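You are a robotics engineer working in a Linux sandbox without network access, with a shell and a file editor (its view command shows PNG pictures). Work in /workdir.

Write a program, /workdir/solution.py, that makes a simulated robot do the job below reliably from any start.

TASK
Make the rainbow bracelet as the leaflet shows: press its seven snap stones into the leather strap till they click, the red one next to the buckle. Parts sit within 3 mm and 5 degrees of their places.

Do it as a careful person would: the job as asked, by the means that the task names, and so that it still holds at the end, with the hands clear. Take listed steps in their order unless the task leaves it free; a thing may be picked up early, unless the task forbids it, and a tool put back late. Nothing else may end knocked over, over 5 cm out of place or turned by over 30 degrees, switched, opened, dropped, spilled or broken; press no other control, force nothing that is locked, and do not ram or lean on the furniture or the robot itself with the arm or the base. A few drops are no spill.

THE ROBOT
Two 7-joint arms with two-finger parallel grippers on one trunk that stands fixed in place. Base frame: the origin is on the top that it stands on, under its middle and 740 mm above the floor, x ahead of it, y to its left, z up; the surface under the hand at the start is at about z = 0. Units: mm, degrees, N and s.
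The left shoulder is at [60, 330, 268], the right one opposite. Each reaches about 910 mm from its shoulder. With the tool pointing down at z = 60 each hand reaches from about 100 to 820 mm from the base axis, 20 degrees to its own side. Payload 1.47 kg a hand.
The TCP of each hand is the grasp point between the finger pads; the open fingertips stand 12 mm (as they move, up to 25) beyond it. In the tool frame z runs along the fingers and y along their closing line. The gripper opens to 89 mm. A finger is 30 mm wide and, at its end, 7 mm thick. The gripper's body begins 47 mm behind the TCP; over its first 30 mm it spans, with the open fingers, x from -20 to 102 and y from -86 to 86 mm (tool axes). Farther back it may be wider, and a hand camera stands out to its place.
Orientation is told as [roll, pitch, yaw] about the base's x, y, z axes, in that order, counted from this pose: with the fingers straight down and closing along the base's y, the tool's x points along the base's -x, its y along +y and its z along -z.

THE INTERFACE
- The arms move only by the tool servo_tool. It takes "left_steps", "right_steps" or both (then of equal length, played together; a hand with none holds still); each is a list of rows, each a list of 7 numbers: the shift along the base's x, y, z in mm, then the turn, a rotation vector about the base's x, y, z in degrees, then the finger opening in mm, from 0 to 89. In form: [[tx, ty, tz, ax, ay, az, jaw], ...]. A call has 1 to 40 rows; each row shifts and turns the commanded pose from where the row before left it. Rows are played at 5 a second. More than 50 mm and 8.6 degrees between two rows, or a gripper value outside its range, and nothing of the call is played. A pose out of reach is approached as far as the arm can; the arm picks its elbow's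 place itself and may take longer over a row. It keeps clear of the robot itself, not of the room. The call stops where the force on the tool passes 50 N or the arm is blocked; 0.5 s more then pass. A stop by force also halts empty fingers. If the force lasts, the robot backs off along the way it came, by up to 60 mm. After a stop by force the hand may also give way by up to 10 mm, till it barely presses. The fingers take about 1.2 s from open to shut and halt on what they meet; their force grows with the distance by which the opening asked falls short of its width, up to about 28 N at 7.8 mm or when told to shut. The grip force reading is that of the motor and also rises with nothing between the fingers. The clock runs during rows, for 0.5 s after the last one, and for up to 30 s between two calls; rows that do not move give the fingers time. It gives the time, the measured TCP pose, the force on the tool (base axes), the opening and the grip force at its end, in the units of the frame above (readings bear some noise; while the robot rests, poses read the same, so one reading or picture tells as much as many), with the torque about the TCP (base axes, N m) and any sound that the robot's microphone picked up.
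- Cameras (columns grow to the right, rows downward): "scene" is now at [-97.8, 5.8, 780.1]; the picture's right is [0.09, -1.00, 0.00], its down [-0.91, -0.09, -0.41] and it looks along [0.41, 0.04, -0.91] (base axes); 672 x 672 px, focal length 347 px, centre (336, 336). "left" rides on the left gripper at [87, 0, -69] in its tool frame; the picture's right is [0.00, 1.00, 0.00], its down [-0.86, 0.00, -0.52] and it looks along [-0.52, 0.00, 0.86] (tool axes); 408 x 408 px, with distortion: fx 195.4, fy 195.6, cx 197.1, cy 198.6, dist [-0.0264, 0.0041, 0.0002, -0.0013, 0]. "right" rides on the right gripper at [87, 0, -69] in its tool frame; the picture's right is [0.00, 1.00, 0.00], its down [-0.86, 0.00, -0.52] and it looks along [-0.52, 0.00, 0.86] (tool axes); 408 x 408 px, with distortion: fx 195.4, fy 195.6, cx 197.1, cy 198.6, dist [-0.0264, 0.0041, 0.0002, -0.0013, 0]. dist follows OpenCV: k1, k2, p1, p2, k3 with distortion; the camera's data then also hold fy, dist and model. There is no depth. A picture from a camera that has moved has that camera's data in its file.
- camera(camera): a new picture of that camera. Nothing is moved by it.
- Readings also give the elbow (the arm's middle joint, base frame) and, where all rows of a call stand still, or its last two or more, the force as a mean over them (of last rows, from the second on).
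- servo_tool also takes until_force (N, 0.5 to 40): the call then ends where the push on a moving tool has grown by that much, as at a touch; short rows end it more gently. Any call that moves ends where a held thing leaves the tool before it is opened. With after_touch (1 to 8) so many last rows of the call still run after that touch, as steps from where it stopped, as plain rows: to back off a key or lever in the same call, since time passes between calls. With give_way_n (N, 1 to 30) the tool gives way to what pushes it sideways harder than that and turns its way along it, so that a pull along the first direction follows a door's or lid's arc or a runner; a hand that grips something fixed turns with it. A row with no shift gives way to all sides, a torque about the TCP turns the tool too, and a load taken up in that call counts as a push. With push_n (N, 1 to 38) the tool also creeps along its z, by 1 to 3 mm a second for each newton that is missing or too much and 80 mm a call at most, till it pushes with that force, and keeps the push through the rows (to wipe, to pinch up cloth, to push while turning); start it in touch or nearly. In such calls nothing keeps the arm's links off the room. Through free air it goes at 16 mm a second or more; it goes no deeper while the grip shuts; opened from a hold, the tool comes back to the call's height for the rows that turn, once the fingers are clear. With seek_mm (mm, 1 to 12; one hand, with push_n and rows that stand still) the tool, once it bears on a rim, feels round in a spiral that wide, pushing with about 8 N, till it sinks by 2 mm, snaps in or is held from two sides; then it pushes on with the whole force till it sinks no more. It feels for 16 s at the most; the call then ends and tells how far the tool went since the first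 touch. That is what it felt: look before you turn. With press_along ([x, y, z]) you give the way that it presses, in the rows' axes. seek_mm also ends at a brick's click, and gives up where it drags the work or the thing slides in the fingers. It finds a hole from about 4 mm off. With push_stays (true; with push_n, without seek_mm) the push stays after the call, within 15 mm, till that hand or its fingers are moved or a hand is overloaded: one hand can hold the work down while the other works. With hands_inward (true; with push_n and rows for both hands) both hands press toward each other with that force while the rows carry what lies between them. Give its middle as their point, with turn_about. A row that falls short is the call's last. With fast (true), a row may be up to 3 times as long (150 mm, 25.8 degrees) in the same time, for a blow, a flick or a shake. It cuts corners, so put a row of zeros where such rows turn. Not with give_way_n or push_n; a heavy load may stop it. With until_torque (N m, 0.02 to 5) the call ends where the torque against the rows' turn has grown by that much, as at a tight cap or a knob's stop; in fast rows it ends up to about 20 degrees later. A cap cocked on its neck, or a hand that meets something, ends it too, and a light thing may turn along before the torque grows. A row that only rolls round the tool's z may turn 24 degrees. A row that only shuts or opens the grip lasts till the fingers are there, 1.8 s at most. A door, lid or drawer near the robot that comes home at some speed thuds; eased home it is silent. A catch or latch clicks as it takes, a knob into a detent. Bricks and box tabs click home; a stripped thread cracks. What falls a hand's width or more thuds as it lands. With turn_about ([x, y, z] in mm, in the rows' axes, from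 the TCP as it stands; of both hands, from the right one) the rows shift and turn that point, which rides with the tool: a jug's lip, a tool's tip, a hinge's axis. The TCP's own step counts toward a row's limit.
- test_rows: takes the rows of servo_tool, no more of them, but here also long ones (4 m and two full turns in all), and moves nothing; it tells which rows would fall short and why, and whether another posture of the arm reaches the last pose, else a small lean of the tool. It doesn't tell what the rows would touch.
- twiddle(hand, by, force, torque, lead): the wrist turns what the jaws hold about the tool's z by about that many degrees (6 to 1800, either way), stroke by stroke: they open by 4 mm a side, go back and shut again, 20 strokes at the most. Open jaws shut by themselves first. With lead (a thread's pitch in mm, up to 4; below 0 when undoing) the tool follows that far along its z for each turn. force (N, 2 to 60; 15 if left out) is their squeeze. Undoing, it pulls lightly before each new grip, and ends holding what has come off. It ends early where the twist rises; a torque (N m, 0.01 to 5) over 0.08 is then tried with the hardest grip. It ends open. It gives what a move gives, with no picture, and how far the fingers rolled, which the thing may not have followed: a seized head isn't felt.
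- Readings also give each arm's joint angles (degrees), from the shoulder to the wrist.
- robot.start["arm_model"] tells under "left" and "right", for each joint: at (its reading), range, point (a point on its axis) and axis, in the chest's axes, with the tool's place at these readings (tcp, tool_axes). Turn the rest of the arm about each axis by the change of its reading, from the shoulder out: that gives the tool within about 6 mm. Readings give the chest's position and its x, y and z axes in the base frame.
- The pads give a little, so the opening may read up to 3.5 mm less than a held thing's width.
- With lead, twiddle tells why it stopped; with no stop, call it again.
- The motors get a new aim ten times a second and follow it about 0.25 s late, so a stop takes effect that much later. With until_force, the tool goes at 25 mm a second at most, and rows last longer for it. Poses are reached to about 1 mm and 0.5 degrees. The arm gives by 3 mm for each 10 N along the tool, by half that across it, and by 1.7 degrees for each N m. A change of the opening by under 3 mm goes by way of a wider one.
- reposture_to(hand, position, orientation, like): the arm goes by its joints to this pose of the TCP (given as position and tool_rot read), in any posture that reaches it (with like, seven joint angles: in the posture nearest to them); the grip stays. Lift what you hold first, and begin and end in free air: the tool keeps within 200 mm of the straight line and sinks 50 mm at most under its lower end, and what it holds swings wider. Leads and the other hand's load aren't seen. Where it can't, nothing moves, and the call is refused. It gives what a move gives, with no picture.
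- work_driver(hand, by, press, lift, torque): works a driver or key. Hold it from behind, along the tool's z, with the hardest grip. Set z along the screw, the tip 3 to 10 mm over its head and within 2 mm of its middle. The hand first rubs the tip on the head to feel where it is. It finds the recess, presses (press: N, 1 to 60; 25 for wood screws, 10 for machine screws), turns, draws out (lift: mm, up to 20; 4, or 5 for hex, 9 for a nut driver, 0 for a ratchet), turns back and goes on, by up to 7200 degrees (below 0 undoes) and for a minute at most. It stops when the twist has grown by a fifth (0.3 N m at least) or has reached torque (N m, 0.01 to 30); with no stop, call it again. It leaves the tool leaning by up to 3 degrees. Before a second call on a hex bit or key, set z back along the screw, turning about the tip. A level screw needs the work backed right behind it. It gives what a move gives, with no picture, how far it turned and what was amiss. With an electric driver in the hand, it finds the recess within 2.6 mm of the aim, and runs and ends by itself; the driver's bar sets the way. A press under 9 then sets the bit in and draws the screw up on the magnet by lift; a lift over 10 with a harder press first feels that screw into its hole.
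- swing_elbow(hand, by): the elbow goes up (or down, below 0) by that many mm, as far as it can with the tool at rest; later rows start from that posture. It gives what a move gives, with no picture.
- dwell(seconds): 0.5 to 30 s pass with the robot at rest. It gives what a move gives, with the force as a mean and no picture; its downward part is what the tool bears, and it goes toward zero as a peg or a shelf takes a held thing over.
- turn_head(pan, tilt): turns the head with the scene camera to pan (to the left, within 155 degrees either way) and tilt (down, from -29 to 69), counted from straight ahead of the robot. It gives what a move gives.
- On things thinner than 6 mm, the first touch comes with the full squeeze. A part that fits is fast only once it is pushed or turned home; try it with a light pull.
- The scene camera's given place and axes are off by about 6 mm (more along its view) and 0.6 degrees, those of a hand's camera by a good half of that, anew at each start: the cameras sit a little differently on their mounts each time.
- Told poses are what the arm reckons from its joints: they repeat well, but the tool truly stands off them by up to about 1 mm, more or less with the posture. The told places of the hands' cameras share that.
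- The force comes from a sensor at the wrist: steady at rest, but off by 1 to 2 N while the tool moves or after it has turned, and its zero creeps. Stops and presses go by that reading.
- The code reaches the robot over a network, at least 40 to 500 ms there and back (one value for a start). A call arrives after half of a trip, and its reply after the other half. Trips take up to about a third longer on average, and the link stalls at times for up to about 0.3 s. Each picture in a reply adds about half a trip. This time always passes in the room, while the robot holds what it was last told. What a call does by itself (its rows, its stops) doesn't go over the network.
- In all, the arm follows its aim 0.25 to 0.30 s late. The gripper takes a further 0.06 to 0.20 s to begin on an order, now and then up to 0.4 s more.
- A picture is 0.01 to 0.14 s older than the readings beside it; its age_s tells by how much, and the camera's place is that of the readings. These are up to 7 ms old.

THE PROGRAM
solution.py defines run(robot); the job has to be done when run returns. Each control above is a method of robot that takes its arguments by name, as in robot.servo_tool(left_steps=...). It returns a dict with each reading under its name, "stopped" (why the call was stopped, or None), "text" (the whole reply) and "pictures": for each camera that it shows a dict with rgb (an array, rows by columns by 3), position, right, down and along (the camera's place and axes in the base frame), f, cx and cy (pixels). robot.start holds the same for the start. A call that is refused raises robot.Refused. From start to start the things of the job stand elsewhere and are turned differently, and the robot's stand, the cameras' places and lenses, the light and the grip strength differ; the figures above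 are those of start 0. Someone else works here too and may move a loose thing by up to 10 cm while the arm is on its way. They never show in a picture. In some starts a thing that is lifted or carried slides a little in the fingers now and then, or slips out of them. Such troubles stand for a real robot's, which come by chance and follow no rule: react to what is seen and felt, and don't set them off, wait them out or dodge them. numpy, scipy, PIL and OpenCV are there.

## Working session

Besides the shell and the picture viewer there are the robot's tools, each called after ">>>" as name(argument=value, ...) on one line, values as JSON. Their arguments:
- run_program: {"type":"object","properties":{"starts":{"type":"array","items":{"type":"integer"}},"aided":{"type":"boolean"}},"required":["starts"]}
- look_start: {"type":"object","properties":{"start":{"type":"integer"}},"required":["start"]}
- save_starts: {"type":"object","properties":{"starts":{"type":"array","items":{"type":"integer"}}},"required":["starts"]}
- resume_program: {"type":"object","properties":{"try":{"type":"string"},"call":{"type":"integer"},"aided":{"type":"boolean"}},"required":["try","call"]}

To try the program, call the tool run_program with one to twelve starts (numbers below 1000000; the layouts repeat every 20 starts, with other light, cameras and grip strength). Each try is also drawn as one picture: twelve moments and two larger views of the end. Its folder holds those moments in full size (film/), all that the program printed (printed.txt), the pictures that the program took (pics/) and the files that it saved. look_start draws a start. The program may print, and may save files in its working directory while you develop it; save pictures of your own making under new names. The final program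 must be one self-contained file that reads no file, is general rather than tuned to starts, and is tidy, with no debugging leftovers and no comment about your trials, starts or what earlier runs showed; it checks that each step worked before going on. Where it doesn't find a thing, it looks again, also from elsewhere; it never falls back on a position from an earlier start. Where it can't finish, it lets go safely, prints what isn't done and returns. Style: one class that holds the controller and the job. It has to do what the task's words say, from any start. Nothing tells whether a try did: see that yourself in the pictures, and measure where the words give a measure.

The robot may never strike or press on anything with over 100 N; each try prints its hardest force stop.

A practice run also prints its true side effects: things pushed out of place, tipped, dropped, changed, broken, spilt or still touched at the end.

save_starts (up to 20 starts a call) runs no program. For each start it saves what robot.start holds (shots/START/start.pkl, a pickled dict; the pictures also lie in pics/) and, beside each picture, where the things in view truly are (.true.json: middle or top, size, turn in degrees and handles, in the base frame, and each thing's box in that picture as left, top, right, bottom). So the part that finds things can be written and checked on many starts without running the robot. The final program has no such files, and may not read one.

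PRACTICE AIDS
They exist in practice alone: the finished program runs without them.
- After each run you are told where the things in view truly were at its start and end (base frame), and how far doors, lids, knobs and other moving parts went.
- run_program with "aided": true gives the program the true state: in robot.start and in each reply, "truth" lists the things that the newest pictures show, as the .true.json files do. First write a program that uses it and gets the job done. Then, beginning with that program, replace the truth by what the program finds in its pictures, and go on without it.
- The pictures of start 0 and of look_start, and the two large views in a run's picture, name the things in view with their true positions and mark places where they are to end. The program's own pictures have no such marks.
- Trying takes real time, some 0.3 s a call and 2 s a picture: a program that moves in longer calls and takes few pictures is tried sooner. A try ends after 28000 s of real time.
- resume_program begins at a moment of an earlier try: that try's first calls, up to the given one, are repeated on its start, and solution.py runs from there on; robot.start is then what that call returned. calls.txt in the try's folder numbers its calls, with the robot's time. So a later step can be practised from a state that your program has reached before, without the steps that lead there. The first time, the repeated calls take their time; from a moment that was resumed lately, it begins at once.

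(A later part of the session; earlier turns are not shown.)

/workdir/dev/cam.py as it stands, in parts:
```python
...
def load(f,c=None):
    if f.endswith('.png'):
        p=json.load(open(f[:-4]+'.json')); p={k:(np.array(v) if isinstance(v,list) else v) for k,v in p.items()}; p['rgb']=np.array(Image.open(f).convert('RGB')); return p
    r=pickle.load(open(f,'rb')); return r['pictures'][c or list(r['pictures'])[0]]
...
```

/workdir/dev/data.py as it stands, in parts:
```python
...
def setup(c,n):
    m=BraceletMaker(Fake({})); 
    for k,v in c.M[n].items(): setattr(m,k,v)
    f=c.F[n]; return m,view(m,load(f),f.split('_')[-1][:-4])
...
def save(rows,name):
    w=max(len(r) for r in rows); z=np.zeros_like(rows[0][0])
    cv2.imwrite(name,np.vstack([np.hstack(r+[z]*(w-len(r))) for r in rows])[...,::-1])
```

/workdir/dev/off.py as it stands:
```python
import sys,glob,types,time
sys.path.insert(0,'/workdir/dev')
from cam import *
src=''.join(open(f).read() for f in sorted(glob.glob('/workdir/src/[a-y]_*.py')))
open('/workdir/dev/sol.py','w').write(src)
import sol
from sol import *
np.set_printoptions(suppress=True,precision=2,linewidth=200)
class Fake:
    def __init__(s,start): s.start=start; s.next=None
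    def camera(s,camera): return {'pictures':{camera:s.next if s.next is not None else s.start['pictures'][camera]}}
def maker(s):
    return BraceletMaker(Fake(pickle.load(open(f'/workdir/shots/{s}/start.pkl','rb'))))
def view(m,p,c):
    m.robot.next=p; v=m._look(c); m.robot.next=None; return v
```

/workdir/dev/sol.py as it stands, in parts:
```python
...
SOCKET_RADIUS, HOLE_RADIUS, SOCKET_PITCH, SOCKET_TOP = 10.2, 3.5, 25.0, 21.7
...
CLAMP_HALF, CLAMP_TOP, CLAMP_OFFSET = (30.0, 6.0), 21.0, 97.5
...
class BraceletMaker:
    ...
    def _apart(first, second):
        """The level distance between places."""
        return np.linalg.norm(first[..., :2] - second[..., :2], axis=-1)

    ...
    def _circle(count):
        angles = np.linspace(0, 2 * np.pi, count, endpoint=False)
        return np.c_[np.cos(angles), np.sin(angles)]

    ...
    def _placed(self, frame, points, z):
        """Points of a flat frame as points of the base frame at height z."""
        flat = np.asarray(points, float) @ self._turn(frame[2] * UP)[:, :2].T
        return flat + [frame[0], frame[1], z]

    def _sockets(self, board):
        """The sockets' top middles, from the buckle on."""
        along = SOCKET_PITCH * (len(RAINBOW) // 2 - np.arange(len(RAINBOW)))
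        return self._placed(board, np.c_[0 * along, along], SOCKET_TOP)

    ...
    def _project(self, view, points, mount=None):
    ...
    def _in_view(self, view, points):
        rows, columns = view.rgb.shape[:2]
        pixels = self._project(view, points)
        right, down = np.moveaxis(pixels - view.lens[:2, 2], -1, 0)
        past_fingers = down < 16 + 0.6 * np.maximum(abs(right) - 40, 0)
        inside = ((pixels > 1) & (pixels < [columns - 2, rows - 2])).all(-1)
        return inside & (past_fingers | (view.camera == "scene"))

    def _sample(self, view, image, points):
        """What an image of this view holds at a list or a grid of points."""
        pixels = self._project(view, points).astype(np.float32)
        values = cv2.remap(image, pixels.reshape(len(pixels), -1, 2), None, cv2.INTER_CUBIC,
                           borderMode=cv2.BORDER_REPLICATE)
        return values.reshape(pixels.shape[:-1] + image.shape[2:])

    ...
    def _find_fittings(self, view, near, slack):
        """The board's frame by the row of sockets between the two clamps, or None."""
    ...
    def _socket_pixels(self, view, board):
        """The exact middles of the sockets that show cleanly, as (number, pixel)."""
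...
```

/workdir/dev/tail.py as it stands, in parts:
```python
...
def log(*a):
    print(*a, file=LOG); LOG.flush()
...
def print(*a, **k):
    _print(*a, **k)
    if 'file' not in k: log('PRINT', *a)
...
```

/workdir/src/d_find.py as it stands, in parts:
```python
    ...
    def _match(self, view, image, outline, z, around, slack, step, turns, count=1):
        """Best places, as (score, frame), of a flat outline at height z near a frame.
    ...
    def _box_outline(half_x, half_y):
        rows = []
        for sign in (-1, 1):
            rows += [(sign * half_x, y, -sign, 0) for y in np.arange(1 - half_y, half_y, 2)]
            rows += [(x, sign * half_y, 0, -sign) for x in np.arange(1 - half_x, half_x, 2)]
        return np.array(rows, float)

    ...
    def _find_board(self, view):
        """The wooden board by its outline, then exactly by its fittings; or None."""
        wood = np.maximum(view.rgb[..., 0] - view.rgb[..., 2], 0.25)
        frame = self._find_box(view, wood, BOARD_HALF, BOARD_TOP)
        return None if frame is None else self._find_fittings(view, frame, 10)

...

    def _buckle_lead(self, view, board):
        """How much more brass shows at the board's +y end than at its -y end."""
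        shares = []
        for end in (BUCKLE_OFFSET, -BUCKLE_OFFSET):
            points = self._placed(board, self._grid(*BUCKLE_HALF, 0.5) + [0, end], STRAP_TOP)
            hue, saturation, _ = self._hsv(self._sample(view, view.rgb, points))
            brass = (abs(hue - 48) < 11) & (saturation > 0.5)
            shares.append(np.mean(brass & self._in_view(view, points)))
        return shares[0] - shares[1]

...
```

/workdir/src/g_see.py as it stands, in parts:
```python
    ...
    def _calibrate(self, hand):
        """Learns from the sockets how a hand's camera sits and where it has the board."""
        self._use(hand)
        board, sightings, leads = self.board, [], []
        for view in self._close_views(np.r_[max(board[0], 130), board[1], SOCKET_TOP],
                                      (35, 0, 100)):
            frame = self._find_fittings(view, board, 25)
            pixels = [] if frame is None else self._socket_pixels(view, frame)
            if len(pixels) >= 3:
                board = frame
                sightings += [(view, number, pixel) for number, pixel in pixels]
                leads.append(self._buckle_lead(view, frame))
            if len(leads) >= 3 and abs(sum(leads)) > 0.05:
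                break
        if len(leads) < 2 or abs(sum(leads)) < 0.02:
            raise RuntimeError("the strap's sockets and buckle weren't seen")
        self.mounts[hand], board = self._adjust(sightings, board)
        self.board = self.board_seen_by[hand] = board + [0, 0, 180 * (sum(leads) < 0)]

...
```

>>> run_program(starts=[5,6,8,10,11,12,14,15,16,17,19,9], aided=true)

```text
start 5: the program ran to its end; ended at 326 s after 252 calls; force stops 0; side effects: none; picture: runs/013_start5/film.png
truly, at the start (base frame, mm): red snap stone middle [345.0, -60.0, 12.0], turned -90.0 degrees; orange snap stone middle [434.0, 37.0, 8.0], turned -87.0 degrees; yellow snap stone middle [345.0, 40.0, 12.0], turned -90.0 degrees; green snap stone middle [378.0, 220.0, 8.0], turned 89.0 degrees; teal snap stone middle [425.0, -133.0, 8.0], turned -5.0 degrees; blue snap stone middle [337.0, 202.0, 8.0], turned 158.0 degrees; purple snap stone middle [279.0, -40.0, 8.0], turned -51.0 degrees; leaflet middle [571.0, 17.0, 133.0], turned -89.0 degrees; white snap stone middle [395.0, 90.0, 12.0], turned -90.0 degrees; pink snap stone middle [345.0, 90.0, 12.0], turned -90.0 degrees; snap display pad middle [370.0, 40.0, 4.0], turned -90.0 degrees; black snap stone middle [395.0, -10.0, 12.0], turned -90.0 degrees; letter l punch middle [393.0, -368.0, 16.0], turned 90.0 degrees; letter k punch middle [337.0, -368.0, 16.0], turned -90.0 degrees; star punch middle [393.0, -419.0, 16.0], turned -96.0 degrees; letter v punch middle [337.0, -419.0, 16.0], turned 90.0 degrees
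truly, at the end (base frame, mm): red snap stone middle [225.0, 115.0, 26.0], turned -90.0 degrees; orange snap stone middle [225.0, 90.0, 26.0], turned -178.0 degrees; yellow snap stone middle [225.0, 65.0, 26.0], turned -90.0 degrees; green snap stone middle [225.0, 40.0, 26.0], turned -15.0 degrees; teal snap stone middle [225.0, 15.0, 26.0], turned 3.0 degrees; blue snap stone middle [225.0, -10.0, 26.0], turned 158.0 degrees; purple snap stone middle [225.0, -35.0, 26.0], turned -141.0 degrees; letter v punch middle [337.0, -419.0, 16.0], turned 90.0 degrees; letter k punch middle [337.0, -368.0, 16.0], turned -90.0 degrees; heart punch middle [337.0, -470.0, 16.0], turned -86.0 degrees; star punch middle [393.0, -419.0, 16.0], turned -96.0 degrees; letter l punch middle [393.0, -368.0, 16.0], turned 90.0 degrees; letter t punch middle [393.0, -470.0, 16.0], turned 0.0 degrees; letter u punch middle [337.0, -521.0, 16.0], turned 0.0 degrees; type tray middle [365.0, -470.0, 6.0], turned -90.0 degrees; letter y punch middle [393.0, -521.0, 16.0], turned 93.0 degrees
All seven stones are snapped in.
clock 325.4 calls 252 pics 38 tests 57

start 6: the program ran to its end; ended at 279 s after 241 calls; force stops 0; side effects: none; picture: runs/013_start6/film.png
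truly, at the start (base frame, mm): red snap stone middle [249.0, -96.0, 8.0], turned -97.0 degrees; orange snap stone middle [393.0, 70.0, 8.0], turned -93.0 degrees; yellow snap stone middle [295.0, 40.0, 12.0], turned -90.0 degrees; green snap stone middle [319.0, 291.0, 8.0], turned 139.0 degrees; teal snap stone middle [297.0, -114.0, 8.0], turned -140.0 degrees; blue snap stone middle [291.0, 208.0, 8.0], turned 51.0 degrees; purple snap stone middle [295.0, -10.0, 12.0], turned -90.0 degrees; leaflet middle [519.0, 40.0, 133.0], turned -90.0 degrees; white snap stone middle [345.0, 90.0, 12.0], turned -90.0 degrees; pink snap stone middle [295.0, 90.0, 12.0], turned -90.0 degrees; snap display pad middle [320.0, 40.0, 4.0], turned -90.0 degrees; black snap stone middle [345.0, -10.0, 12.0], turned -90.0 degrees; letter l punch middle [343.0, -368.0, 16.0], turned 90.0 degrees; letter k punch middle [287.0, -368.0, 16.0], turned -90.0 degrees; star punch middle [343.0, -419.0, 16.0], turned -96.0 degrees; letter v punch middle [287.0, -419.0, 16.0], turned 90.0 degrees
truly, at the end (base frame, mm): red snap stone middle [175.0, 115.0, 26.0], turned -97.0 degrees; orange snap stone middle [175.0, 90.0, 26.0], turned 177.0 degrees; yellow snap stone middle [175.0, 65.0, 26.0], turned -90.0 degrees; green snap stone middle [175.0, 40.0, 26.0], turned 131.0 degrees; teal snap stone middle [175.0, 15.0, 26.0], turned -140.0 degrees; blue snap stone middle [175.0, -10.0, 26.0], turned 43.0 degrees; purple snap stone middle [175.0, -35.0, 26.0], turned -90.0 degrees; letter v punch middle [287.0, -419.0, 16.0], turned 90.0 degrees; letter k punch middle [287.0, -368.0, 16.0], turned -90.0 degrees; star punch middle [343.0, -419.0, 16.0], turned -96.0 degrees; letter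 l punch middle [343.0, -368.0, 16.0], turned 90.0 degrees; heart punch middle [287.0, -470.0, 16.0], turned -86.0 degrees; letter t punch middle [343.0, -470.0, 16.0], turned 0.0 degrees; type tray middle [315.0, -470.0, 6.0], turned -90.0 degrees; letter u punch middle [287.0, -521.0, 16.0], turned 0.0 degrees; letter y punch middle [343.0, -521.0, 16.0], turned 93.0 degrees
All seven stones are snapped in.
clock 278.8 calls 241 pics 38 tests 55

start 8: the program ran to its end; ended at 307 s after 251 calls; force stops 0; side effects: none; picture: runs/013_start8/film.png
truly, at the start (base frame, mm): red snap stone middle [241.0, -138.0, 8.0], turned -81.0 degrees; orange snap stone middle [434.0, 49.0, 8.0], turned -169.0 degrees; yellow snap stone middle [290.0, 81.0, 8.0], turned -98.0 degrees; green snap stone middle [366.0, 259.0, 8.0], turned 109.0 degrees; teal snap stone middle [301.0, -190.0, 8.0], turned -72.0 degrees; blue snap stone middle [301.0, 219.0, 8.0], turned 86.0 degrees; purple snap stone middle [275.0, -33.0, 8.0], turned 22.0 degrees; leaflet middle [571.0, -36.0, 133.0], turned -88.0 degrees; white snap stone middle [395.0, 90.0, 12.0], turned -90.0 degrees; black snap stone middle [395.0, -10.0, 12.0], turned -90.0 degrees; pink snap stone middle [345.0, 90.0, 12.0], turned -90.0 degrees; snap display pad middle [370.0, 40.0, 4.0], turned -90.0 degrees; letter l punch middle [393.0, -368.0, 16.0], turned 90.0 degrees; letter k punch middle [337.0, -368.0, 16.0], turned -90.0 degrees; star punch middle [393.0, -419.0, 16.0], turned -96.0 degrees; letter v punch middle [337.0, -419.0, 16.0], turned 90.0 degrees
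truly, at the end (base frame, mm): red snap stone middle [225.0, 115.0, 26.0], turned -81.0 degrees; orange snap stone middle [225.0, 90.0, 26.0], turned 101.0 degrees; yellow snap stone middle [225.0, 65.0, 26.0], turned 170.0 degrees; green snap stone middle [225.0, 40.0, 26.0], turned 100.0 degrees; teal snap stone middle [225.0, 15.0, 26.0], turned 79.0 degrees; blue snap stone middle [225.0, -10.0, 26.0], turned 62.0 degrees; purple snap stone middle [225.0, -35.0, 26.0], turned -68.0 degrees; letter v punch middle [337.0, -419.0, 16.0], turned 90.0 degrees; letter k punch middle [337.0, -368.0, 16.0], turned -90.0 degrees; heart punch middle [337.0, -470.0, 16.0], turned -86.0 degrees; star punch middle [393.0, -419.0, 16.0], turned -96.0 degrees; letter l punch middle [393.0, -368.0, 16.0], turned 90.0 degrees; letter t punch middle [393.0, -470.0, 16.0], turned 0.0 degrees; letter u punch middle [337.0, -521.0, 16.0], turned 0.0 degrees; type tray middle [365.0, -470.0, 6.0], turned -90.0 degrees; letter y punch middle [393.0, -521.0, 16.0], turned 93.0 degrees
All seven stones are snapped in.
clock 306.8 calls 251 pics 38 tests 57

start 10: the program ran to its end; ended at 322 s after 253 calls; force stops 0; side effects: none; picture: runs/013_start10/film.png
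truly, at the start (base frame, mm): red snap stone middle [209.0, -173.0, 8.0], turned -106.0 degrees; orange snap stone middle [343.0, 49.0, 12.0], turned -90.0 degrees; yellow snap stone middle [226.0, -4.0, 8.0], turned -166.0 degrees; green snap stone middle [342.0, 149.0, 12.0], turned -90.0 degrees; teal snap stone middle [256.0, -138.0, 8.0], turned -101.0 degrees; blue snap stone middle [228.0, 127.0, 8.0], turned -5.0 degrees; purple snap stone middle [228.0, -96.0, 8.0], turned -56.0 degrees; leaflet middle [512.0, -69.0, 133.0], turned -89.0 degrees; leaflet middle [519.0, -560.0, 133.0], turned -90.0 degrees; black snap stone middle [343.0, -1.0, 12.0], turned -90.0 degrees; white snap stone middle [343.0, 99.0, 12.0], turned -90.0 degrees; snap display pad middle [318.0, 49.0, 4.0], turned -90.0 degrees; letter t punch middle [343.0, -470.0, 16.0], turned 0.0 degrees; star punch middle [343.0, -419.0, 16.0], turned -96.0 degrees; letter y punch middle [343.0, -521.0, 16.0], turned 93.0 degrees; pink snap stone middle [293.0, 99.0, 12.0], turned -90.0 degrees
truly, at the end (base frame, mm): red snap stone middle [175.0, 115.0, 26.0], turned -106.0 degrees; orange snap stone middle [175.0, 90.0, 26.0], turned -71.0 degrees; yellow snap stone middle [175.0, 65.0, 26.0], turned 103.0 degrees; green snap stone middle [175.0, 40.0, 26.0], turned -98.0 degrees; teal snap stone middle [175.0, 15.0, 26.0], turned -125.0 degrees; blue snap stone middle [175.0, -10.0, 26.0], turned -96.0 degrees; purple snap stone middle [175.0, -35.0, 26.0], turned -146.0 degrees; letter v punch middle [287.0, -419.0, 16.0], turned 90.0 degrees; letter k punch middle [287.0, -368.0, 16.0], turned -90.0 degrees; star punch middle [343.0, -419.0, 16.0], turned -96.0 degrees; letter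 l punch middle [343.0, -368.0, 16.0], turned 90.0 degrees; heart punch middle [287.0, -470.0, 16.0], turned -86.0 degrees; letter t punch middle [343.0, -470.0, 16.0], turned 0.0 degrees; type tray middle [315.0, -470.0, 6.0], turned -90.0 degrees; letter u punch middle [287.0, -521.0, 16.0], turned 0.0 degrees; letter y punch middle [343.0, -521.0, 16.0], turned 93.0 degrees
All seven stones are snapped in.
clock 322.0 calls 253 pics 38 tests 55

start 11: the program ran to its end; ended at 384 s after 240 calls; force stops 0; side effects: none; picture: runs/013_start11/film.png
truly, at the start (base frame, mm): red snap stone middle [194.0, -148.0, 8.0], turned 78.0 degrees; orange snap stone middle [295.0, -60.0, 12.0], turned -90.0 degrees; yellow snap stone middle [245.0, -60.0, 12.0], turned -90.0 degrees; green snap stone middle [347.0, 109.0, 8.0], turned 153.0 degrees; teal snap stone middle [314.0, -242.0, 8.0], turned -58.0 degrees; blue snap stone middle [198.0, -47.0, 8.0], turned -82.0 degrees; purple snap stone middle [198.0, -3.0, 8.0], turned -31.0 degrees; leaflet middle [456.0, -180.0, 133.0], turned -92.0 degrees; white snap stone middle [295.0, -10.0, 12.0], turned -90.0 degrees; black snap stone middle [295.0, -110.0, 12.0], turned -90.0 degrees; snap display pad middle [270.0, -60.0, 4.0], turned -90.0 degrees; pink snap stone middle [245.0, -10.0, 12.0], turned -90.0 degrees; letter l punch middle [293.0, -468.0, 16.0], turned 90.0 degrees; star punch middle [293.0, -519.0, 16.0], turned -96.0 degrees; leaflet middle [469.0, -660.0, 133.0], turned -90.0 degrees; letter k punch middle [237.0, -468.0, 16.0], turned -90.0 degrees
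truly, at the end (base frame, mm): red snap stone middle [125.0, 15.0, 26.0], turned 78.0 degrees; orange snap stone middle [125.0, -10.0, 26.0], turned -11.0 degrees; yellow snap stone middle [125.0, -35.0, 26.0], turned -127.0 degrees; green snap stone middle [125.0, -60.0, 26.0], turned 168.0 degrees; teal snap stone middle [125.0, -85.0, 26.0], turned -54.0 degrees; blue snap stone middle [125.0, -110.0, 26.0], turned 9.0 degrees; purple snap stone middle [125.0, -135.0, 26.0], turned 59.0 degrees; letter l punch middle [293.0, -468.0, 16.0], turned 90.0 degrees; letter k punch middle [237.0, -468.0, 16.0], turned -90.0 degrees; star punch middle [293.0, -519.0, 16.0], turned -96.0 degrees; letter v punch middle [237.0, -519.0, 16.0], turned 90.0 degrees; letter t punch middle [293.0, -570.0, 16.0], turned 0.0 degrees; leaflet middle [456.0, -180.0, 133.0], turned -92.0 degrees; heart punch middle [237.0, -570.0, 16.0], turned -86.0 degrees; type tray middle [265.0, -570.0, 6.0], turned -90.0 degrees; letter y punch middle [293.0, -621.0, 16.0], turned 93.0 degrees
All seven stones are snapped in.
clock 383.9 calls 240 pics 37 tests 55

start 12: the program ran to its end; ended at 295 s after 238 calls; force stops 0; side effects: none; picture: runs/013_start12/film.png
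truly, at the start (base frame, mm): red snap stone middle [139.0, -203.0, 8.0], turned -33.0 degrees; orange snap stone middle [333.0, -14.0, 8.0], turned 19.0 degrees; yellow snap stone middle [172.0, -28.0, 8.0], turned -13.0 degrees; green snap stone middle [280.0, 76.0, 12.0], turned -81.0 degrees; teal snap stone middle [317.0, -225.0, 8.0], turned -63.0 degrees; blue snap stone middle [173.0, 64.0, 8.0], turned 81.0 degrees; purple snap stone middle [253.0, -79.0, 12.0], turned -81.0 degrees; leaflet middle [464.0, -29.0, 133.0], turned -89.0 degrees; black snap stone middle [303.0, -72.0, 12.0], turned -81.0 degrees; white snap stone middle [288.0, 27.0, 12.0], turned -81.0 degrees; snap display pad middle [271.0, -26.0, 4.0], turned -81.0 degrees; leaflet middle [469.0, -610.0, 133.0], turned -90.0 degrees; pink snap stone middle [238.0, 20.0, 12.0], turned -81.0 degrees; star punch middle [293.0, -469.0, 16.0], turned -96.0 degrees; letter l punch middle [293.0, -418.0, 16.0], turned 90.0 degrees; letter t punch middle [293.0, -520.0, 16.0], turned 0.0 degrees
truly, at the end (base frame, mm): red snap stone middle [125.0, 65.0, 26.0], turned -11.0 degrees; orange snap stone middle [125.0, 40.0, 26.0], turned -71.0 degrees; yellow snap stone middle [125.0, 15.0, 26.0], turned -66.0 degrees; green snap stone middle [125.0, -10.0, 26.0], turned -82.0 degrees; teal snap stone middle [125.0, -35.0, 26.0], turned -62.0 degrees; blue snap stone middle [125.0, -60.0, 26.0], turned 28.0 degrees; purple snap stone middle [125.0, -85.0, 26.0], turned -7.0 degrees; letter l punch middle [293.0, -418.0, 16.0], turned 90.0 degrees; letter k punch middle [237.0, -418.0, 16.0], turned -90.0 degrees; star punch middle [293.0, -469.0, 16.0], turned -96.0 degrees; letter v punch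 middle [237.0, -469.0, 16.0], turned 90.0 degrees; letter t punch middle [293.0, -520.0, 16.0], turned 0.0 degrees; heart punch middle [237.0, -520.0, 16.0], turned -86.0 degrees; type tray middle [265.0, -520.0, 6.0], turned -90.0 degrees; letter y punch middle [293.0, -571.0, 16.0], turned 93.0 degrees; leaflet middle [469.0, -610.0, 133.0], turned -90.0 degrees
All seven stones are snapped in.
clock 295.2 calls 238 pics 37 tests 53

start 14: the program ran to its end; ended at 330 s after 243 calls; force stops 0; side effects: none; picture: runs/013_start14/film.png
truly, at the start (base frame, mm): red snap stone middle [221.0, -94.0, 8.0], turned 62.0 degrees; orange snap stone middle [406.0, 99.0, 12.0], turned -87.0 degrees; yellow snap stone middle [292.0, 97.0, 8.0], turned -116.0 degrees; green snap stone middle [417.0, 287.0, 8.0], turned 152.0 degrees; teal snap stone middle [317.0, -194.0, 8.0], turned -7.0 degrees; blue snap stone middle [350.0, 196.0, 12.0], turned -87.0 degrees; purple snap stone middle [290.0, 12.0, 8.0], turned -31.0 degrees; leaflet middle [569.0, 90.0, 133.0], turned -90.0 degrees; letter l punch middle [393.0, -318.0, 16.0], turned 90.0 degrees; white snap stone middle [403.0, 149.0, 12.0], turned -87.0 degrees; letter k punch middle [337.0, -318.0, 16.0], turned -90.0 degrees; pink snap stone middle [353.0, 146.0, 12.0], turned -87.0 degrees; snap display pad middle [381.0, 98.0, 4.0], turned -87.0 degrees; star punch middle [393.0, -369.0, 16.0], turned -96.0 degrees; black snap stone middle [409.0, 49.0, 12.0], turned -87.0 degrees; letter v punch middle [337.0, -369.0, 16.0], turned 90.0 degrees
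truly, at the end (base frame, mm): red snap stone middle [225.0, 165.0, 26.0], turned 62.0 degrees; orange snap stone middle [225.0, 140.0, 26.0], turned -73.0 degrees; yellow snap stone middle [225.0, 115.0, 26.0], turned 153.0 degrees; green snap stone middle [225.0, 90.0, 26.0], turned 145.0 degrees; teal snap stone middle [225.0, 65.0, 26.0], turned 60.0 degrees; blue snap stone middle [225.0, 40.0, 26.0], turned -87.0 degrees; purple snap stone middle [225.0, 15.0, 26.0], turned -122.0 degrees; heart punch middle [337.0, -420.0, 16.0], turned -86.0 degrees; letter v punch middle [337.0, -369.0, 16.0], turned 90.0 degrees; letter u punch middle [337.0, -471.0, 16.0], turned 0.0 degrees; letter k punch middle [337.0, -318.0, 16.0], turned -90.0 degrees; letter t punch middle [393.0, -420.0, 16.0], turned 0.0 degrees; star punch middle [393.0, -369.0, 16.0], turned -96.0 degrees; type tray middle [365.0, -420.0, 6.0], turned -90.0 degrees; letter y punch middle [393.0, -471.0, 16.0], turned 93.0 degrees; letter l punch middle [393.0, -318.0, 16.0], turned 90.0 degrees
All seven stones are snapped in.
clock 330.1 calls 243 pics 38 tests 57

start 15: the program ran to its end; ended at 304 s after 243 calls; force stops 0; side effects: none; picture: runs/013_start15/film.png
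truly, at the start (base frame, mm): red snap stone middle [245.0, -212.0, 8.0], turned 55.0 degrees; orange snap stone middle [395.0, 40.0, 12.0], turned -90.0 degrees; yellow snap stone middle [288.0, 38.0, 8.0], turned -108.0 degrees; green snap stone middle [395.0, 140.0, 12.0], turned -90.0 degrees; teal snap stone middle [372.0, -179.0, 8.0], turned 114.0 degrees; blue snap stone middle [280.0, 130.0, 8.0], turned 169.0 degrees; purple snap stone middle [314.0, -35.0, 9.0], turned -91.0 degrees; leaflet middle [553.0, 23.0, 133.0], turned -88.0 degrees; white snap stone middle [395.0, 90.0, 12.0], turned -90.0 degrees; pink snap stone middle [345.0, 90.0, 12.0], turned -90.0 degrees; snap display pad middle [370.0, 40.0, 4.0], turned -90.0 degrees; black snap stone middle [395.0, -10.0, 12.0], turned -90.0 degrees; letter l punch middle [393.0, -368.0, 16.0], turned 90.0 degrees; letter k punch middle [337.0, -368.0, 16.0], turned -90.0 degrees; star punch middle [393.0, -419.0, 16.0], turned -96.0 degrees; letter v punch middle [337.0, -419.0, 16.0], turned 90.0 degrees
truly, at the end (base frame, mm): red snap stone middle [225.0, 115.0, 26.0], turned 55.0 degrees; orange snap stone middle [225.0, 90.0, 26.0], turned -99.0 degrees; yellow snap stone middle [225.0, 65.0, 26.0], turned 162.0 degrees; green snap stone middle [225.0, 40.0, 26.0], turned -104.0 degrees; teal snap stone middle [225.0, 15.0, 26.0], turned 147.0 degrees; blue snap stone middle [225.0, -10.0, 26.0], turned 78.0 degrees; purple snap stone middle [225.0, -35.0, 26.0], turned -155.0 degrees; letter v punch middle [337.0, -419.0, 16.0], turned 90.0 degrees; letter k punch middle [337.0, -368.0, 16.0], turned -90.0 degrees; heart punch middle [337.0, -470.0, 16.0], turned -86.0 degrees; star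 punch middle [393.0, -419.0, 16.0], turned -96.0 degrees; letter l punch middle [393.0, -368.0, 16.0], turned 90.0 degrees; letter t punch middle [393.0, -470.0, 16.0], turned 0.0 degrees; letter u punch middle [337.0, -521.0, 16.0], turned 0.0 degrees; type tray middle [365.0, -470.0, 6.0], turned -90.0 degrees; letter y punch middle [393.0, -521.0, 16.0], turned 93.0 degrees
Calibrating the left camera: the pictures of the sockets don't agree
All seven stones are snapped in.
clock 304.2 calls 243 pics 38 tests 54

start 16: the program ran to its end; ended at 337 s after 243 calls; force stops 0; side effects: none; picture: runs/013_start16/film.png
truly, at the start (base frame, mm): red snap stone middle [274.0, -103.0, 8.0], turned 102.0 degrees; orange snap stone middle [395.0, 40.0, 12.0], turned -90.0 degrees; yellow snap stone middle [292.0, -14.0, 8.0], turned -128.0 degrees; green snap stone middle [296.0, 267.0, 8.0], turned -9.0 degrees; teal snap stone middle [354.0, -188.0, 8.0], turned 83.0 degrees; blue snap stone middle [291.0, 134.0, 8.0], turned 22.0 degrees; purple snap stone middle [345.0, -10.0, 12.0], turned -90.0 degrees; leaflet middle [560.0, 124.0, 133.0], turned -89.0 degrees; white snap stone middle [395.0, 90.0, 12.0], turned -90.0 degrees; black snap stone middle [395.0, -10.0, 12.0], turned -90.0 degrees; pink snap stone middle [345.0, 90.0, 12.0], turned -90.0 degrees; snap display pad middle [370.0, 40.0, 4.0], turned -90.0 degrees; letter l punch middle [393.0, -368.0, 16.0], turned 90.0 degrees; letter k punch middle [337.0, -368.0, 16.0], turned -90.0 degrees; star punch middle [393.0, -419.0, 16.0], turned -96.0 degrees; letter v punch middle [337.0, -419.0, 16.0], turned 90.0 degrees
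truly, at the end (base frame, mm): red snap stone middle [225.0, 115.0, 26.0], turned 101.0 degrees; orange snap stone middle [225.0, 90.0, 26.0], turned -91.0 degrees; yellow snap stone middle [225.0, 65.0, 26.0], turned -37.0 degrees; green snap stone middle [225.0, 40.0, 26.0], turned -33.0 degrees; teal snap stone middle [225.0, 15.0, 26.0], turned 143.0 degrees; blue snap stone middle [225.0, -10.0, 26.0], turned 113.0 degrees; purple snap stone middle [225.0, -35.0, 26.0], turned -90.0 degrees; letter v punch middle [337.0, -419.0, 16.0], turned 90.0 degrees; letter k punch middle [337.0, -368.0, 16.0], turned -90.0 degrees; heart punch middle [337.0, -470.0, 16.0], turned -86.0 degrees; star punch middle [393.0, -419.0, 16.0], turned -96.0 degrees; letter l punch middle [393.0, -368.0, 16.0], turned 90.0 degrees; letter t punch middle [393.0, -470.0, 16.0], turned 0.0 degrees; letter u punch middle [337.0, -521.0, 16.0], turned 0.0 degrees; type tray middle [365.0, -470.0, 6.0], turned -90.0 degrees; letter y punch middle [393.0, -521.0, 16.0], turned 93.0 degrees
All seven stones are snapped in.
clock 336.6 calls 243 pics 37 tests 55

start 17: the program ran to its end; ended at 352 s after 289 calls; force stops 0; side effects: none; picture: runs/013_start17/film.png
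truly, at the start (base frame, mm): red snap stone middle [229.0, -84.0, 8.0], turned -20.0 degrees; orange snap stone middle [342.0, 96.0, 8.0], turned -48.0 degrees; yellow snap stone middle [195.0, 60.0, 8.0], turned -33.0 degrees; green snap stone middle [326.0, 216.0, 9.0], turned -28.0 degrees; teal snap stone middle [229.0, -129.0, 8.0], turned -113.0 degrees; blue snap stone middle [194.0, 227.0, 8.0], turned -178.0 degrees; purple snap stone middle [251.0, -46.0, 9.0], turned 55.0 degrees; leaflet middle [472.0, 36.0, 133.0], turned -89.0 degrees; white snap stone middle [295.0, 140.0, 12.0], turned -90.0 degrees; letter l punch middle [293.0, -318.0, 16.0], turned 90.0 degrees; pink snap stone middle [245.0, 140.0, 12.0], turned -90.0 degrees; black snap stone middle [295.0, 40.0, 12.0], turned -90.0 degrees; star punch middle [293.0, -369.0, 16.0], turned -96.0 degrees; snap display pad middle [270.0, 90.0, 4.0], turned -90.0 degrees; letter k punch middle [237.0, -318.0, 16.0], turned -90.0 degrees; letter v punch middle [237.0, -369.0, 16.0], turned 90.0 degrees
truly, at the end (base frame, mm): red snap stone middle [125.0, 165.0, 26.0], turned -19.0 degrees; orange snap stone middle [125.0, 140.0, 26.0], turned 42.0 degrees; yellow snap stone middle [125.0, 115.0, 26.0], turned -33.0 degrees; green snap stone middle [125.0, 90.0, 26.0], turned -29.0 degrees; teal snap stone middle [125.0, 65.0, 26.0], turned -128.0 degrees; blue snap stone middle [125.0, 40.0, 26.0], turned 127.0 degrees; purple snap stone middle [125.0, 15.0, 26.0], turned 57.0 degrees; leaflet middle [469.0, -510.0, 133.0], turned -90.0 degrees; letter t punch middle [293.0, -420.0, 16.0], turned 0.0 degrees; star punch middle [293.0, -369.0, 16.0], turned -96.0 degrees; heart punch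 middle [237.0, -420.0, 16.0], turned -86.0 degrees; letter v punch middle [237.0, -369.0, 16.0], turned 90.0 degrees; letter y punch middle [293.0, -471.0, 16.0], turned 93.0 degrees; letter l punch middle [293.0, -318.0, 16.0], turned 90.0 degrees; letter u punch middle [237.0, -471.0, 16.0], turned 0.0 degrees; type tray middle [265.0, -420.0, 6.0], turned -90.0 degrees
All seven stones are snapped in.
clock 351.9 calls 289 pics 43 tests 69

start 19: the program ran to its end; ended at 397 s after 250 calls; force stops 0; side effects: none; picture: runs/013_start19/film.png
truly, at the start (base frame, mm): red snap stone middle [299.0, 23.0, 8.0], turned -125.0 degrees; orange snap stone middle [446.0, 152.0, 8.0], turned 119.0 degrees; yellow snap stone middle [345.0, 140.0, 12.0], turned -90.0 degrees; green snap stone middle [303.0, 387.0, 8.0], turned 7.0 degrees; teal snap stone middle [447.0, 74.0, 8.0], turned 4.0 degrees; blue snap stone middle [236.0, 375.0, 8.0], turned -170.0 degrees; purple snap stone middle [314.0, 100.0, 9.0], turned 54.0 degrees; leaflet middle [569.0, 140.0, 133.0], turned -90.0 degrees; black snap stone middle [395.0, 90.0, 12.0], turned -90.0 degrees; white snap stone middle [395.0, 190.0, 12.0], turned -90.0 degrees; snap display pad middle [370.0, 140.0, 4.0], turned -90.0 degrees; pink snap stone middle [345.0, 190.0, 12.0], turned -90.0 degrees; letter l punch middle [393.0, -268.0, 16.0], turned 90.0 degrees; letter k punch middle [337.0, -268.0, 16.0], turned -90.0 degrees; star punch middle [393.0, -319.0, 16.0], turned -96.0 degrees; letter v punch middle [337.0, -319.0, 16.0], turned 90.0 degrees
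truly, at the end (base frame, mm): red snap stone middle [225.0, 215.0, 26.0], turned -124.0 degrees; orange snap stone middle [225.0, 190.0, 26.0], turned 120.0 degrees; yellow snap stone middle [225.0, 165.0, 26.0], turned -77.0 degrees; green snap stone middle [225.0, 140.0, 26.0], turned -31.0 degrees; teal snap stone middle [225.0, 115.0, 26.0], turned 4.0 degrees; blue snap stone middle [225.0, 90.0, 26.0], turned 106.0 degrees; purple snap stone middle [225.0, 65.0, 26.0], turned -41.0 degrees; letter u punch middle [337.0, -421.0, 16.0], turned 0.0 degrees; heart punch middle [337.0, -370.0, 16.0], turned -86.0 degrees; letter v punch middle [337.0, -319.0, 16.0], turned 90.0 degrees; letter y punch middle [393.0, -421.0, 16.0], turned 93.0 degrees; letter t punch middle [393.0, -370.0, 16.0], turned 0.0 degrees; type tray middle [365.0, -370.0, 6.0], turned -90.0 degrees; type holder middle [220.0, -460.0, 16.0], turned -90.0 degrees; star punch middle [393.0, -319.0, 16.0], turned -96.0 degrees; letter k punch middle [337.0, -268.0, 16.0], turned -90.0 degrees
All seven stones are snapped in.
clock 396.7 calls 250 pics 38 tests 55

start 9: the program ran to its end; ended at 294 s after 250 calls; force stops 0; side effects: none; picture: runs/013_start9/film.png
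truly, at the start (base frame, mm): red snap stone middle [206.0, -54.0, 8.0], turned -113.0 degrees; orange snap stone middle [395.0, 171.0, 8.0], turned -169.0 degrees; yellow snap stone middle [115.0, 128.0, 8.0], turned -134.0 degrees; green snap stone middle [287.0, 402.0, 8.0], turned -74.0 degrees; teal snap stone middle [332.0, 4.0, 9.0], turned -107.0 degrees; blue snap stone middle [187.0, 374.0, 8.0], turned 20.0 degrees; purple snap stone middle [295.0, 90.0, 12.0], turned -90.0 degrees; leaflet middle [520.0, 118.0, 133.0], turned -91.0 degrees; black snap stone middle [345.0, 90.0, 12.0], turned -90.0 degrees; white snap stone middle [345.0, 190.0, 12.0], turned -90.0 degrees; pink snap stone middle [295.0, 190.0, 12.0], turned -90.0 degrees; snap display pad middle [320.0, 140.0, 4.0], turned -90.0 degrees; letter l punch middle [343.0, -268.0, 16.0], turned 90.0 degrees; letter k punch middle [287.0, -268.0, 16.0], turned -90.0 degrees; star punch middle [343.0, -319.0, 16.0], turned -96.0 degrees; letter v punch middle [287.0, -319.0, 16.0], turned 90.0 degrees
truly, at the end (base frame, mm): red snap stone middle [175.0, 215.0, 26.0], turned -113.0 degrees; orange snap stone middle [175.0, 190.0, 26.0], turned -169.0 degrees; yellow snap stone middle [175.0, 165.0, 26.0], turned 137.0 degrees; green snap stone middle [175.0, 140.0, 26.0], turned -112.0 degrees; teal snap stone middle [175.0, 115.0, 26.0], turned 78.0 degrees; blue snap stone middle [175.0, 90.0, 26.0], turned -84.0 degrees; purple snap stone middle [175.0, 65.0, 26.0], turned -90.0 degrees; letter u punch middle [287.0, -421.0, 16.0], turned 0.0 degrees; heart punch middle [287.0, -370.0, 16.0], turned -86.0 degrees; letter y punch middle [343.0, -421.0, 16.0], turned 93.0 degrees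; letter t punch middle [343.0, -370.0, 16.0], turned 0.0 degrees; letter v punch middle [287.0, -319.0, 16.0], turned 90.0 degrees; star punch middle [343.0, -319.0, 16.0], turned -96.0 degrees; type tray middle [315.0, -370.0, 6.0], turned -90.0 degrees; leaflet middle [519.0, -460.0, 133.0], turned -90.0 degrees; letter k punch middle [287.0, -268.0, 16.0], turned -90.0 degrees
All seven stones are snapped in.
clock 293.5 calls 250 pics 38 tests 55
```

```bash
cd /workdir/dev; cat > sumlog.py <<'E'
import sys,re,glob,numpy as np
np.set_printoptions(suppress=True,precision=1,linewidth=200)
H=[];L=[];M=[]
for d in sorted(glob.glob('/workdir/runs/'+sys.argv[1]+'_*')):
    ls=open(d+'/log.txt').read().split('\n'); o=[]
    for i,l in enumerate(ls):
        if l.startswith('PLAN'):
            plan=l
            f=next((x for x in ls[i:] if x.startswith('  fit')),None)
            if f: L.append(float(re.findall(r'\[(.*?)\]',f)[1].split()[0]))
            if ' False ' in l: o.append('VIA:'+l.split()[1])
        if l.startswith('MEASURE') and 'NONE' in l: o.append('NONE:'+l.split()[1])
        if l.startswith('SNAP'):
            g=np.array(re.search(r'\[(.*?)\]',l)[1].split(),float); n=0
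            for x in ls[i+1:]:
                if not x.startswith('  #'): break
                if "'until_force': 3.0" in x: n+=1; z=eval(re.search(r' p (\[.*?\])',x)[1])[2]-g[2]; t='snap' in x
                if "'until_force': 11.0" in x: H.append([z,eval(re.search(r' p (\[.*?\])',x)[1])[2]-g[2],t,t or 'snap' in x])
            lean=re.search(r'\] (-?\d+) grip',plan)[1]
            o.append(plan.split()[2][0]+str(n)+('' if lean=='0' else '('+lean+')'))
    print(d.split('/')[-1],*o,'pops',sum('HEARD' in l and 'pop' in l for l in ls),[np.array(eval(re.findall(r'\[.*?\]',l)[1])) for l in ls if l.startswith('CAL')].__repr__().replace('array',''))
H=np.array(H); print(np.percentile(H[H[:,3]==1],[0,10,50,90,100],axis=0).T,H[H[:,3]==0][:,:2].T,'lastlook',np.percentile(L,[50,90,100]))
E
python sumlog.py 013; cat > t18.py <<'E'
from data import *
for d in sorted(glob.glob('/workdir/runs/'+sys.argv[1])):
    M=pickle.load(open(d+'/meta.pkl','rb')); files=sorted([f for f in glob.glob(d+'/pics/*.png') if '/000_' not in f])
    c=Record(M=M,F=dict(zip(sorted(M),files))); o=[]
    for h in ('left','right'):
        board=None; S=[]; W=[]
        for n in [n for n in sorted(M)[1:] if M[n]['hand']==h and not M[n]['mounts']['scene'].any()]:
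            m,v=setup(c,n); board=m.board if board is None else board
            fr=m._find_fittings(v,board,25); px=m._socket_pixels(v,fr); board=fr; S+=[(v,k,p) for k,p in px]; W.append((fr,len(px)))
        def mf(q): return np.r_[np.ravel([m._project(v,m._sockets(q[6:])[k],q[:6])-p for v,k,p in S])/.3,q[:3]/3,q[3:6]/.4]
        f=least_squares(mf,np.r_[np.zeros(6),board],loss='soft_l1',f_scale=2); o.append((len(S),np.percentile(abs(f.fun),[50,80,100])))
        if o[-1][1][1]>3: print(W)
    print(d[-7:],*o[0],*o[1])
E
python t18.py '013_*'
```

```text
013_start10 r1 r1 r1 l1 l1 l1 l1 pops 0 [([174.6,  39.2,  -0.4]), ([174.7,  40.3,   0. ])]
013_start11 r1 r1 r1 l1 r1 r1 r1(-10) pops 0 [([125. , -59.7,  -0. ]), ([124.5, -60.6,   0.3])]
013_start12 r1(-10) r1 r1 r1 r1 r1 r1 pops 0 [([124.8,  -9.7,   0.1]), ([125.2,  -9.8,   0.1])]
013_start14 r1 l1 l1 l1 r1 l1 l1 pops 0 [([225.2,  89.9,   0.2]), ([225. ,  90.1,  -0.2])]
013_start15 r1 r1 r1 r1 r1 r1 r1 pops 0 [([224.5,  40. ,   0.1])]
013_start16 r1 r1 r1 l1 r1 r1 r1 pops 0 [([225.2,  38.8,   0. ]), ([224.6,  40.3,   0.1])]
013_start17 r1 l1(-10) l1 VIA:green l1 l1 l1(-10) l1(10) pops 0 [([125.5,  90. ,   0.1]), ([125.7,  90.1,   0.2])]
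013_start19 r1 l1 l1 l1 l1 l1(-10) l1 pops 0 [([224.4, 140.8,  -0.2]), ([224.9, 140.3,  -0.3])]
013_start5 r1 r1 r1 l1 r1 l1 l1 pops 0 [([225.3,  40.3,   0. ]), ([224.3,  39.2,  -0.2])]
013_start6 r1 r1 r1 l1 l1 l1 l1 pops 0 [([175.8,  41. ,  -0.4]), ([175. ,  40. ,  -0.3])]
013_start8 r1 r1 r1 l1 r1 l1 l1 pops 0 [([224.7,  40.8,   0.4]), ([224.3,  40.5,  -0. ])]
013_start9 r1 l1(-10) l1(-10) l1 l1(-10) l1(-10) l1 pops 0 [([175.3, 139.5,  -0.3]), ([175.7, 140.1,   0. ])]
[[-0.5 -0.3  0.3  1.6  3. ]
 [-0.5 -0.3  0.2  0.5  3. ]
 [ 0.   0.   1.   1.   1. ]
 [ 1.   1.   1.   1.   1. ]] [] lastlook [1.6 3.9 7.3]
start10 18 [0.24 0.47 1.81] 20 [0.26 0.56 1.55]
start11 19 [0.22 0.41 0.96] 19 [0.29 0.49 1.14]
start12 19 [0.16 0.28 1.26] 19 [0.24 0.46 1.16]
start14 20 [0.25 0.36 1.54] 19 [0.12 0.19 1.73]
[(array([227.92,  40.01,   0.5 ]), 5), (array([225.72,  62.99,   0.5 ]), 5), (array([221.5 ,  87.95,   0.5 ]), 5)]
start15 15 [ 2.71 11.87 65.66] 19 [0.2  0.33 0.73]
start16 20 [0.13 0.34 0.8 ] 20 [0.17 0.36 0.8 ]
start17 19 [0.19 0.38 0.78] 17 [0.22 0.39 1.8 ]
start19 20 [0.22 0.45 1.36] 20 [0.34 0.73 1.76]
_start5 20 [0.29 0.55 1.18] 20 [0.16 0.32 0.72]
_start6 20 [0.17 0.34 1.48] 20 [0.26 0.46 1.39]
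_start8 20 [0.1  0.21 0.58] 20 [0.4  0.59 0.79]
_start9 21 [0.19 0.34 0.74] 20 [0.18 0.4  0.69]
```

```bash
cd /workdir/dev; cat > t19.py <<'E'
from data import *
d='/workdir/runs/013_start15'
M=pickle.load(open(d+'/meta.pkl','rb')); files=sorted([f for f in glob.glob(d+'/pics/*.png') if '/000_' not in f])
c=Record(M=M,F=dict(zip(sorted(M),files))); r=[]
for n in sorted(M)[1:4]:
    m,v=setup(c,n); im=np.clip(v.rgb*130,0,255).astype('uint8'); r.append(im)
    o=m._match; sc=[]
    m._match=lambda *a,**k:(sc.append(o(*a,**k)[0]),o(*a,**k))[1]
    for dy in (-25,0,25,50): m._find_fittings(v,np.array([225,40+dy,0.]),10)
    print(m.board,sc)
save([r],'/tmp/a.png')
E
python t19.py
```

```text
[229.01  50.    -0.5 ] [(np.float64(0.48500555753707886), array([228.,  17.,   0.])), (np.float64(0.44475340843200684), array([228.,  41.,   1.])), (np.float64(0.43352389335632324), array([227.,  66.,   1.])), (np.float64(0.45633643865585327), array([227.,  91.,   1.]))]
[229.01  50.    -0.5 ] [(np.float64(0.4752366542816162), array([226.,  14.,   0.])), (np.float64(0.4776127338409424), array([226.,  38.,   0.])), (np.float64(0.48486554622650146), array([226.,  63.,   0.])), (np.float64(0.4363134503364563), array([226.,  87.,   0.]))]
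[229.01  50.    -0.5 ] [(np.float64(0.44791772961616516), array([223.,  14.,   1.])), (np.float64(0.4086143672466278), array([222.,  41.,   1.])), (np.float64(0.4126705527305603), array([222.,  64.,   0.])), (np.float64(0.4195452630519867), array([222.,  88.,   0.]))]
```

View /tmp/a.png

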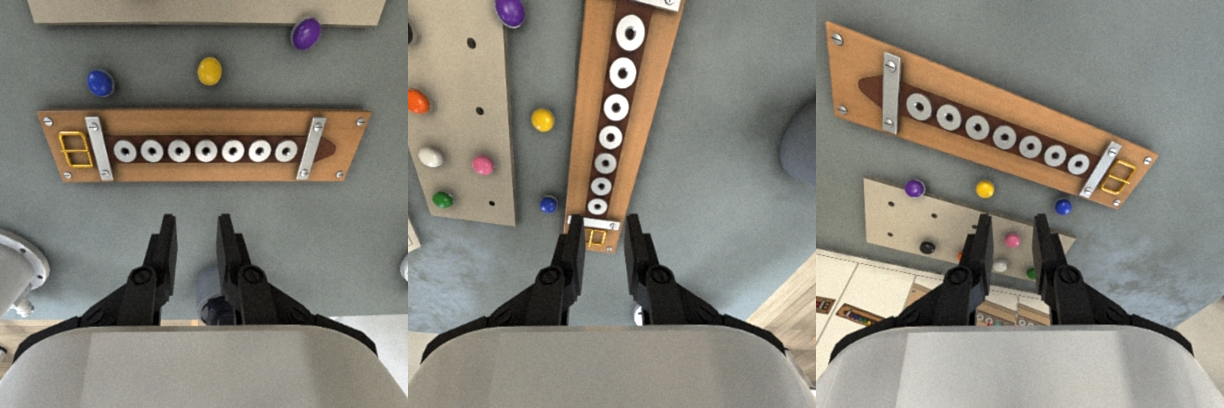

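```bash
cd /workdir; python - <<'E'
def sub(p,a,b):
    s=open(p).read(); assert s.count(a)==1,(p,a); open(p,'w').write(s.replace(a,b))
p='src/d_find.py'; s=open(p).read()
a=s.index('        return None if frame is None else self._find_fittings'); b=s.index('    def _buckle_lead')
s=s[:a]+'''        if frame is None:
            return None
        fittings = self._find_fittings(view, frame, 10, SOCKET_TOP)
        return fittings.frame if fittings.score > 0.3 else None

    def _find_fittings(self, view, near, slack, top):
        """The best match for the row of sockets between the two clamps, at one height."""
        ring = self._circle(24)
        rows = [np.c_[middle[:2] + radius * ring, sign * ring]
                for middle in self._sockets((0, 0, 0))
                for radius, sign in ((SOCKET_RADIUS, -1), (HOLE_RADIUS, 1))]
        rows += [self._box_outline(*CLAMP_HALF) + [0, end * CLAMP_OFFSET, 0, 0] for end in (-1, 1)]
        score, frame = self._match(view, view.rgb.min(-1), np.vstack(rows), top,
                                   near, slack, 1, range(-4, 5))[0]
        return Record(score=score, frame=frame, top=top)

    def _socket_pixels(self, view, fittings):
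        """The exact middles of the sockets that show cleanly, as (number, pixel)."""
        ring, radii = self._circle(48), np.arange(-3, 3.01, 0.1) + SOCKET_RADIUS
        found = []
        for number, middle in enumerate(self._sockets(fittings.frame)):
            points = self._placed((*middle[:2], 0), ring[:, None] * radii[:, None], fittings.top)
            profiles = self._sample(view, view.rgb.min(-1), points)
            edge = ring * radii[ndimage.gaussian_filter1d(profiles, 3, order=1).argmin(1), None]
            fit = least_squares(lambda q, rim: self._apart(rim, q) - q[2], [0, 0, SOCKET_RADIUS],
                                loss="cauchy", f_scale=0.25, args=(edge,))
            if self._in_view(view, points).mean() > 0.98 and np.percentile(abs(fit.fun), 70) < 0.3:
                found.append((number, self._project(view, [*middle[:2] + fit.x[:2], fittings.top])))
        return found

'''+s[b:]
open(p,'w').write(s)
sub('src/g_see.py','''            frame = self._find_fittings(view, board, 25)
            pixels = [] if frame is None else self._socket_pixels(view, frame)
            if len(pixels) >= 3:
                board = frame
                sightings += [(view, number, pixel) for number, pixel in pixels]
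                leads.append(self._buckle_lead(view, frame))
''','''            # To a camera that sits off its place the sockets seem higher or lower.
            fittings = max((self._find_fittings(view, board, 25, SOCKET_TOP + off)
                            for off in range(-15, 16, 3)), key=lambda found: found.score)
            pixels = self._socket_pixels(view, fittings)
            if fittings.score > 0.35 and len(pixels) >= 3:
                board = fittings.frame
                sightings += [(view, number, pixel) for number, pixel in pixels]
                leads.append(self._buckle_lead(view, board))
''')
sub('dev/t18.py',"fr=m._find_fittings(v,board,25); px=m._socket_pixels(v,fr); board=fr;","fr=max((m._find_fittings(v,board,25,SOCKET_TOP+o) for o in range(-15,16,3)),key=lambda f:f.score); px=m._socket_pixels(v,fr); board=fr.frame;")
sub('dev/t18.py',"np.percentile(abs(f.fun),[50,80,100])))","np.percentile(abs(f.fun),[50,80]),np.array([w.score for w,_ in W]),f.x[:3].round(),f.x[6:8].round(1)))")
E
cd dev; time python t18.py '013_start1[2-9]'; grep -E "^(ATTEMPT|MEASURE|PLAN|HELD) green" ../runs/013_start17/log.txt | cut -c1-220
```

```text
start12 19 [0.16 0.28] [0.92 0.67 0.66] [-3.  3.  4.] [124.8  -9.7] 19 [0.23 0.49] [0.94 0.68 0.68] [-3.  3. -1.] [125.2  -9.8]
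start14 20 [0.22 0.42] [0.93 0.68 0.92] [ 0.  5. -1.] [225.3  89.9] 19 [0.12 0.23] [0.91 0.65 0.89] [ 5. -1. -1.] [225.   90.1]
start15 21 [0.32 0.56] [0.91 0.69 0.9 ] [-0.  4. -7.] [224.5  40.2] 19 [0.2  0.33] [0.91 0.69 0.91] [ 0. -0. -0.] [224.5  40. ]
start16 20 [0.13 0.34] [0.91 0.65 0.91] [ 2. -1.  1.] [225.2  38.8] 19 [0.16 0.33] [0.92 0.68 0.91] [ 1.  2. -1.] [224.5  40.3]
start17 19 [0.18 0.37] [0.92 0.65 0.68] [2. 2. 0.] [125.5  90. ] 18 [0.25 0.42] [0.89 0.62 0.62] [1. 1. 6.] [125.7  90.1]
start19 20 [0.22 0.45] [0.91 0.71 0.89] [-4.  2.  3.] [224.4 140.8] 20 [0.27 0.66] [0.92 0.64 0.9 ] [-1.  0.  6.] [224.9 140.3]
ATTEMPT green
MEASURE green left at [327.7 216.6  12. ] [326.  216.1  10. ] [-1.  35.1  0. ] 35 [3.2 5.2 3. ] TRUE [326.0, 216.0, 9.0] tilt 33
PLAN green left hold [-6.5  0.  21.7] -10 grip [329.4 216.2  32.4  -0.7  25.1   1.7] set [ 299.9 -100.    29.5    0.   -10.     0. ] cost 32 False cpu 1.0
HELD green [-6.7  0.  22.3]
ATTEMPT green
MEASURE green left at [ 303.2 -100.7   12. ] [ 309.5 -101.3    9.2] [0. 0. 0.] 0 [4.2 4.1] TRUE [309.0, -101.0, 8.0] tilt 0
PLAN green left hold [ 0.   0.  21.4] 0 grip [ 309.5 -101.3   30.6    0.     0.    90.1] set [125.5  90.   48.3   0.    0.   90.1] cost 8 True cpu 0.2
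HELD green [-0.3  0.  21. ]
real	0m32.711s
user	0m31.823s
sys	0m0.941s
```

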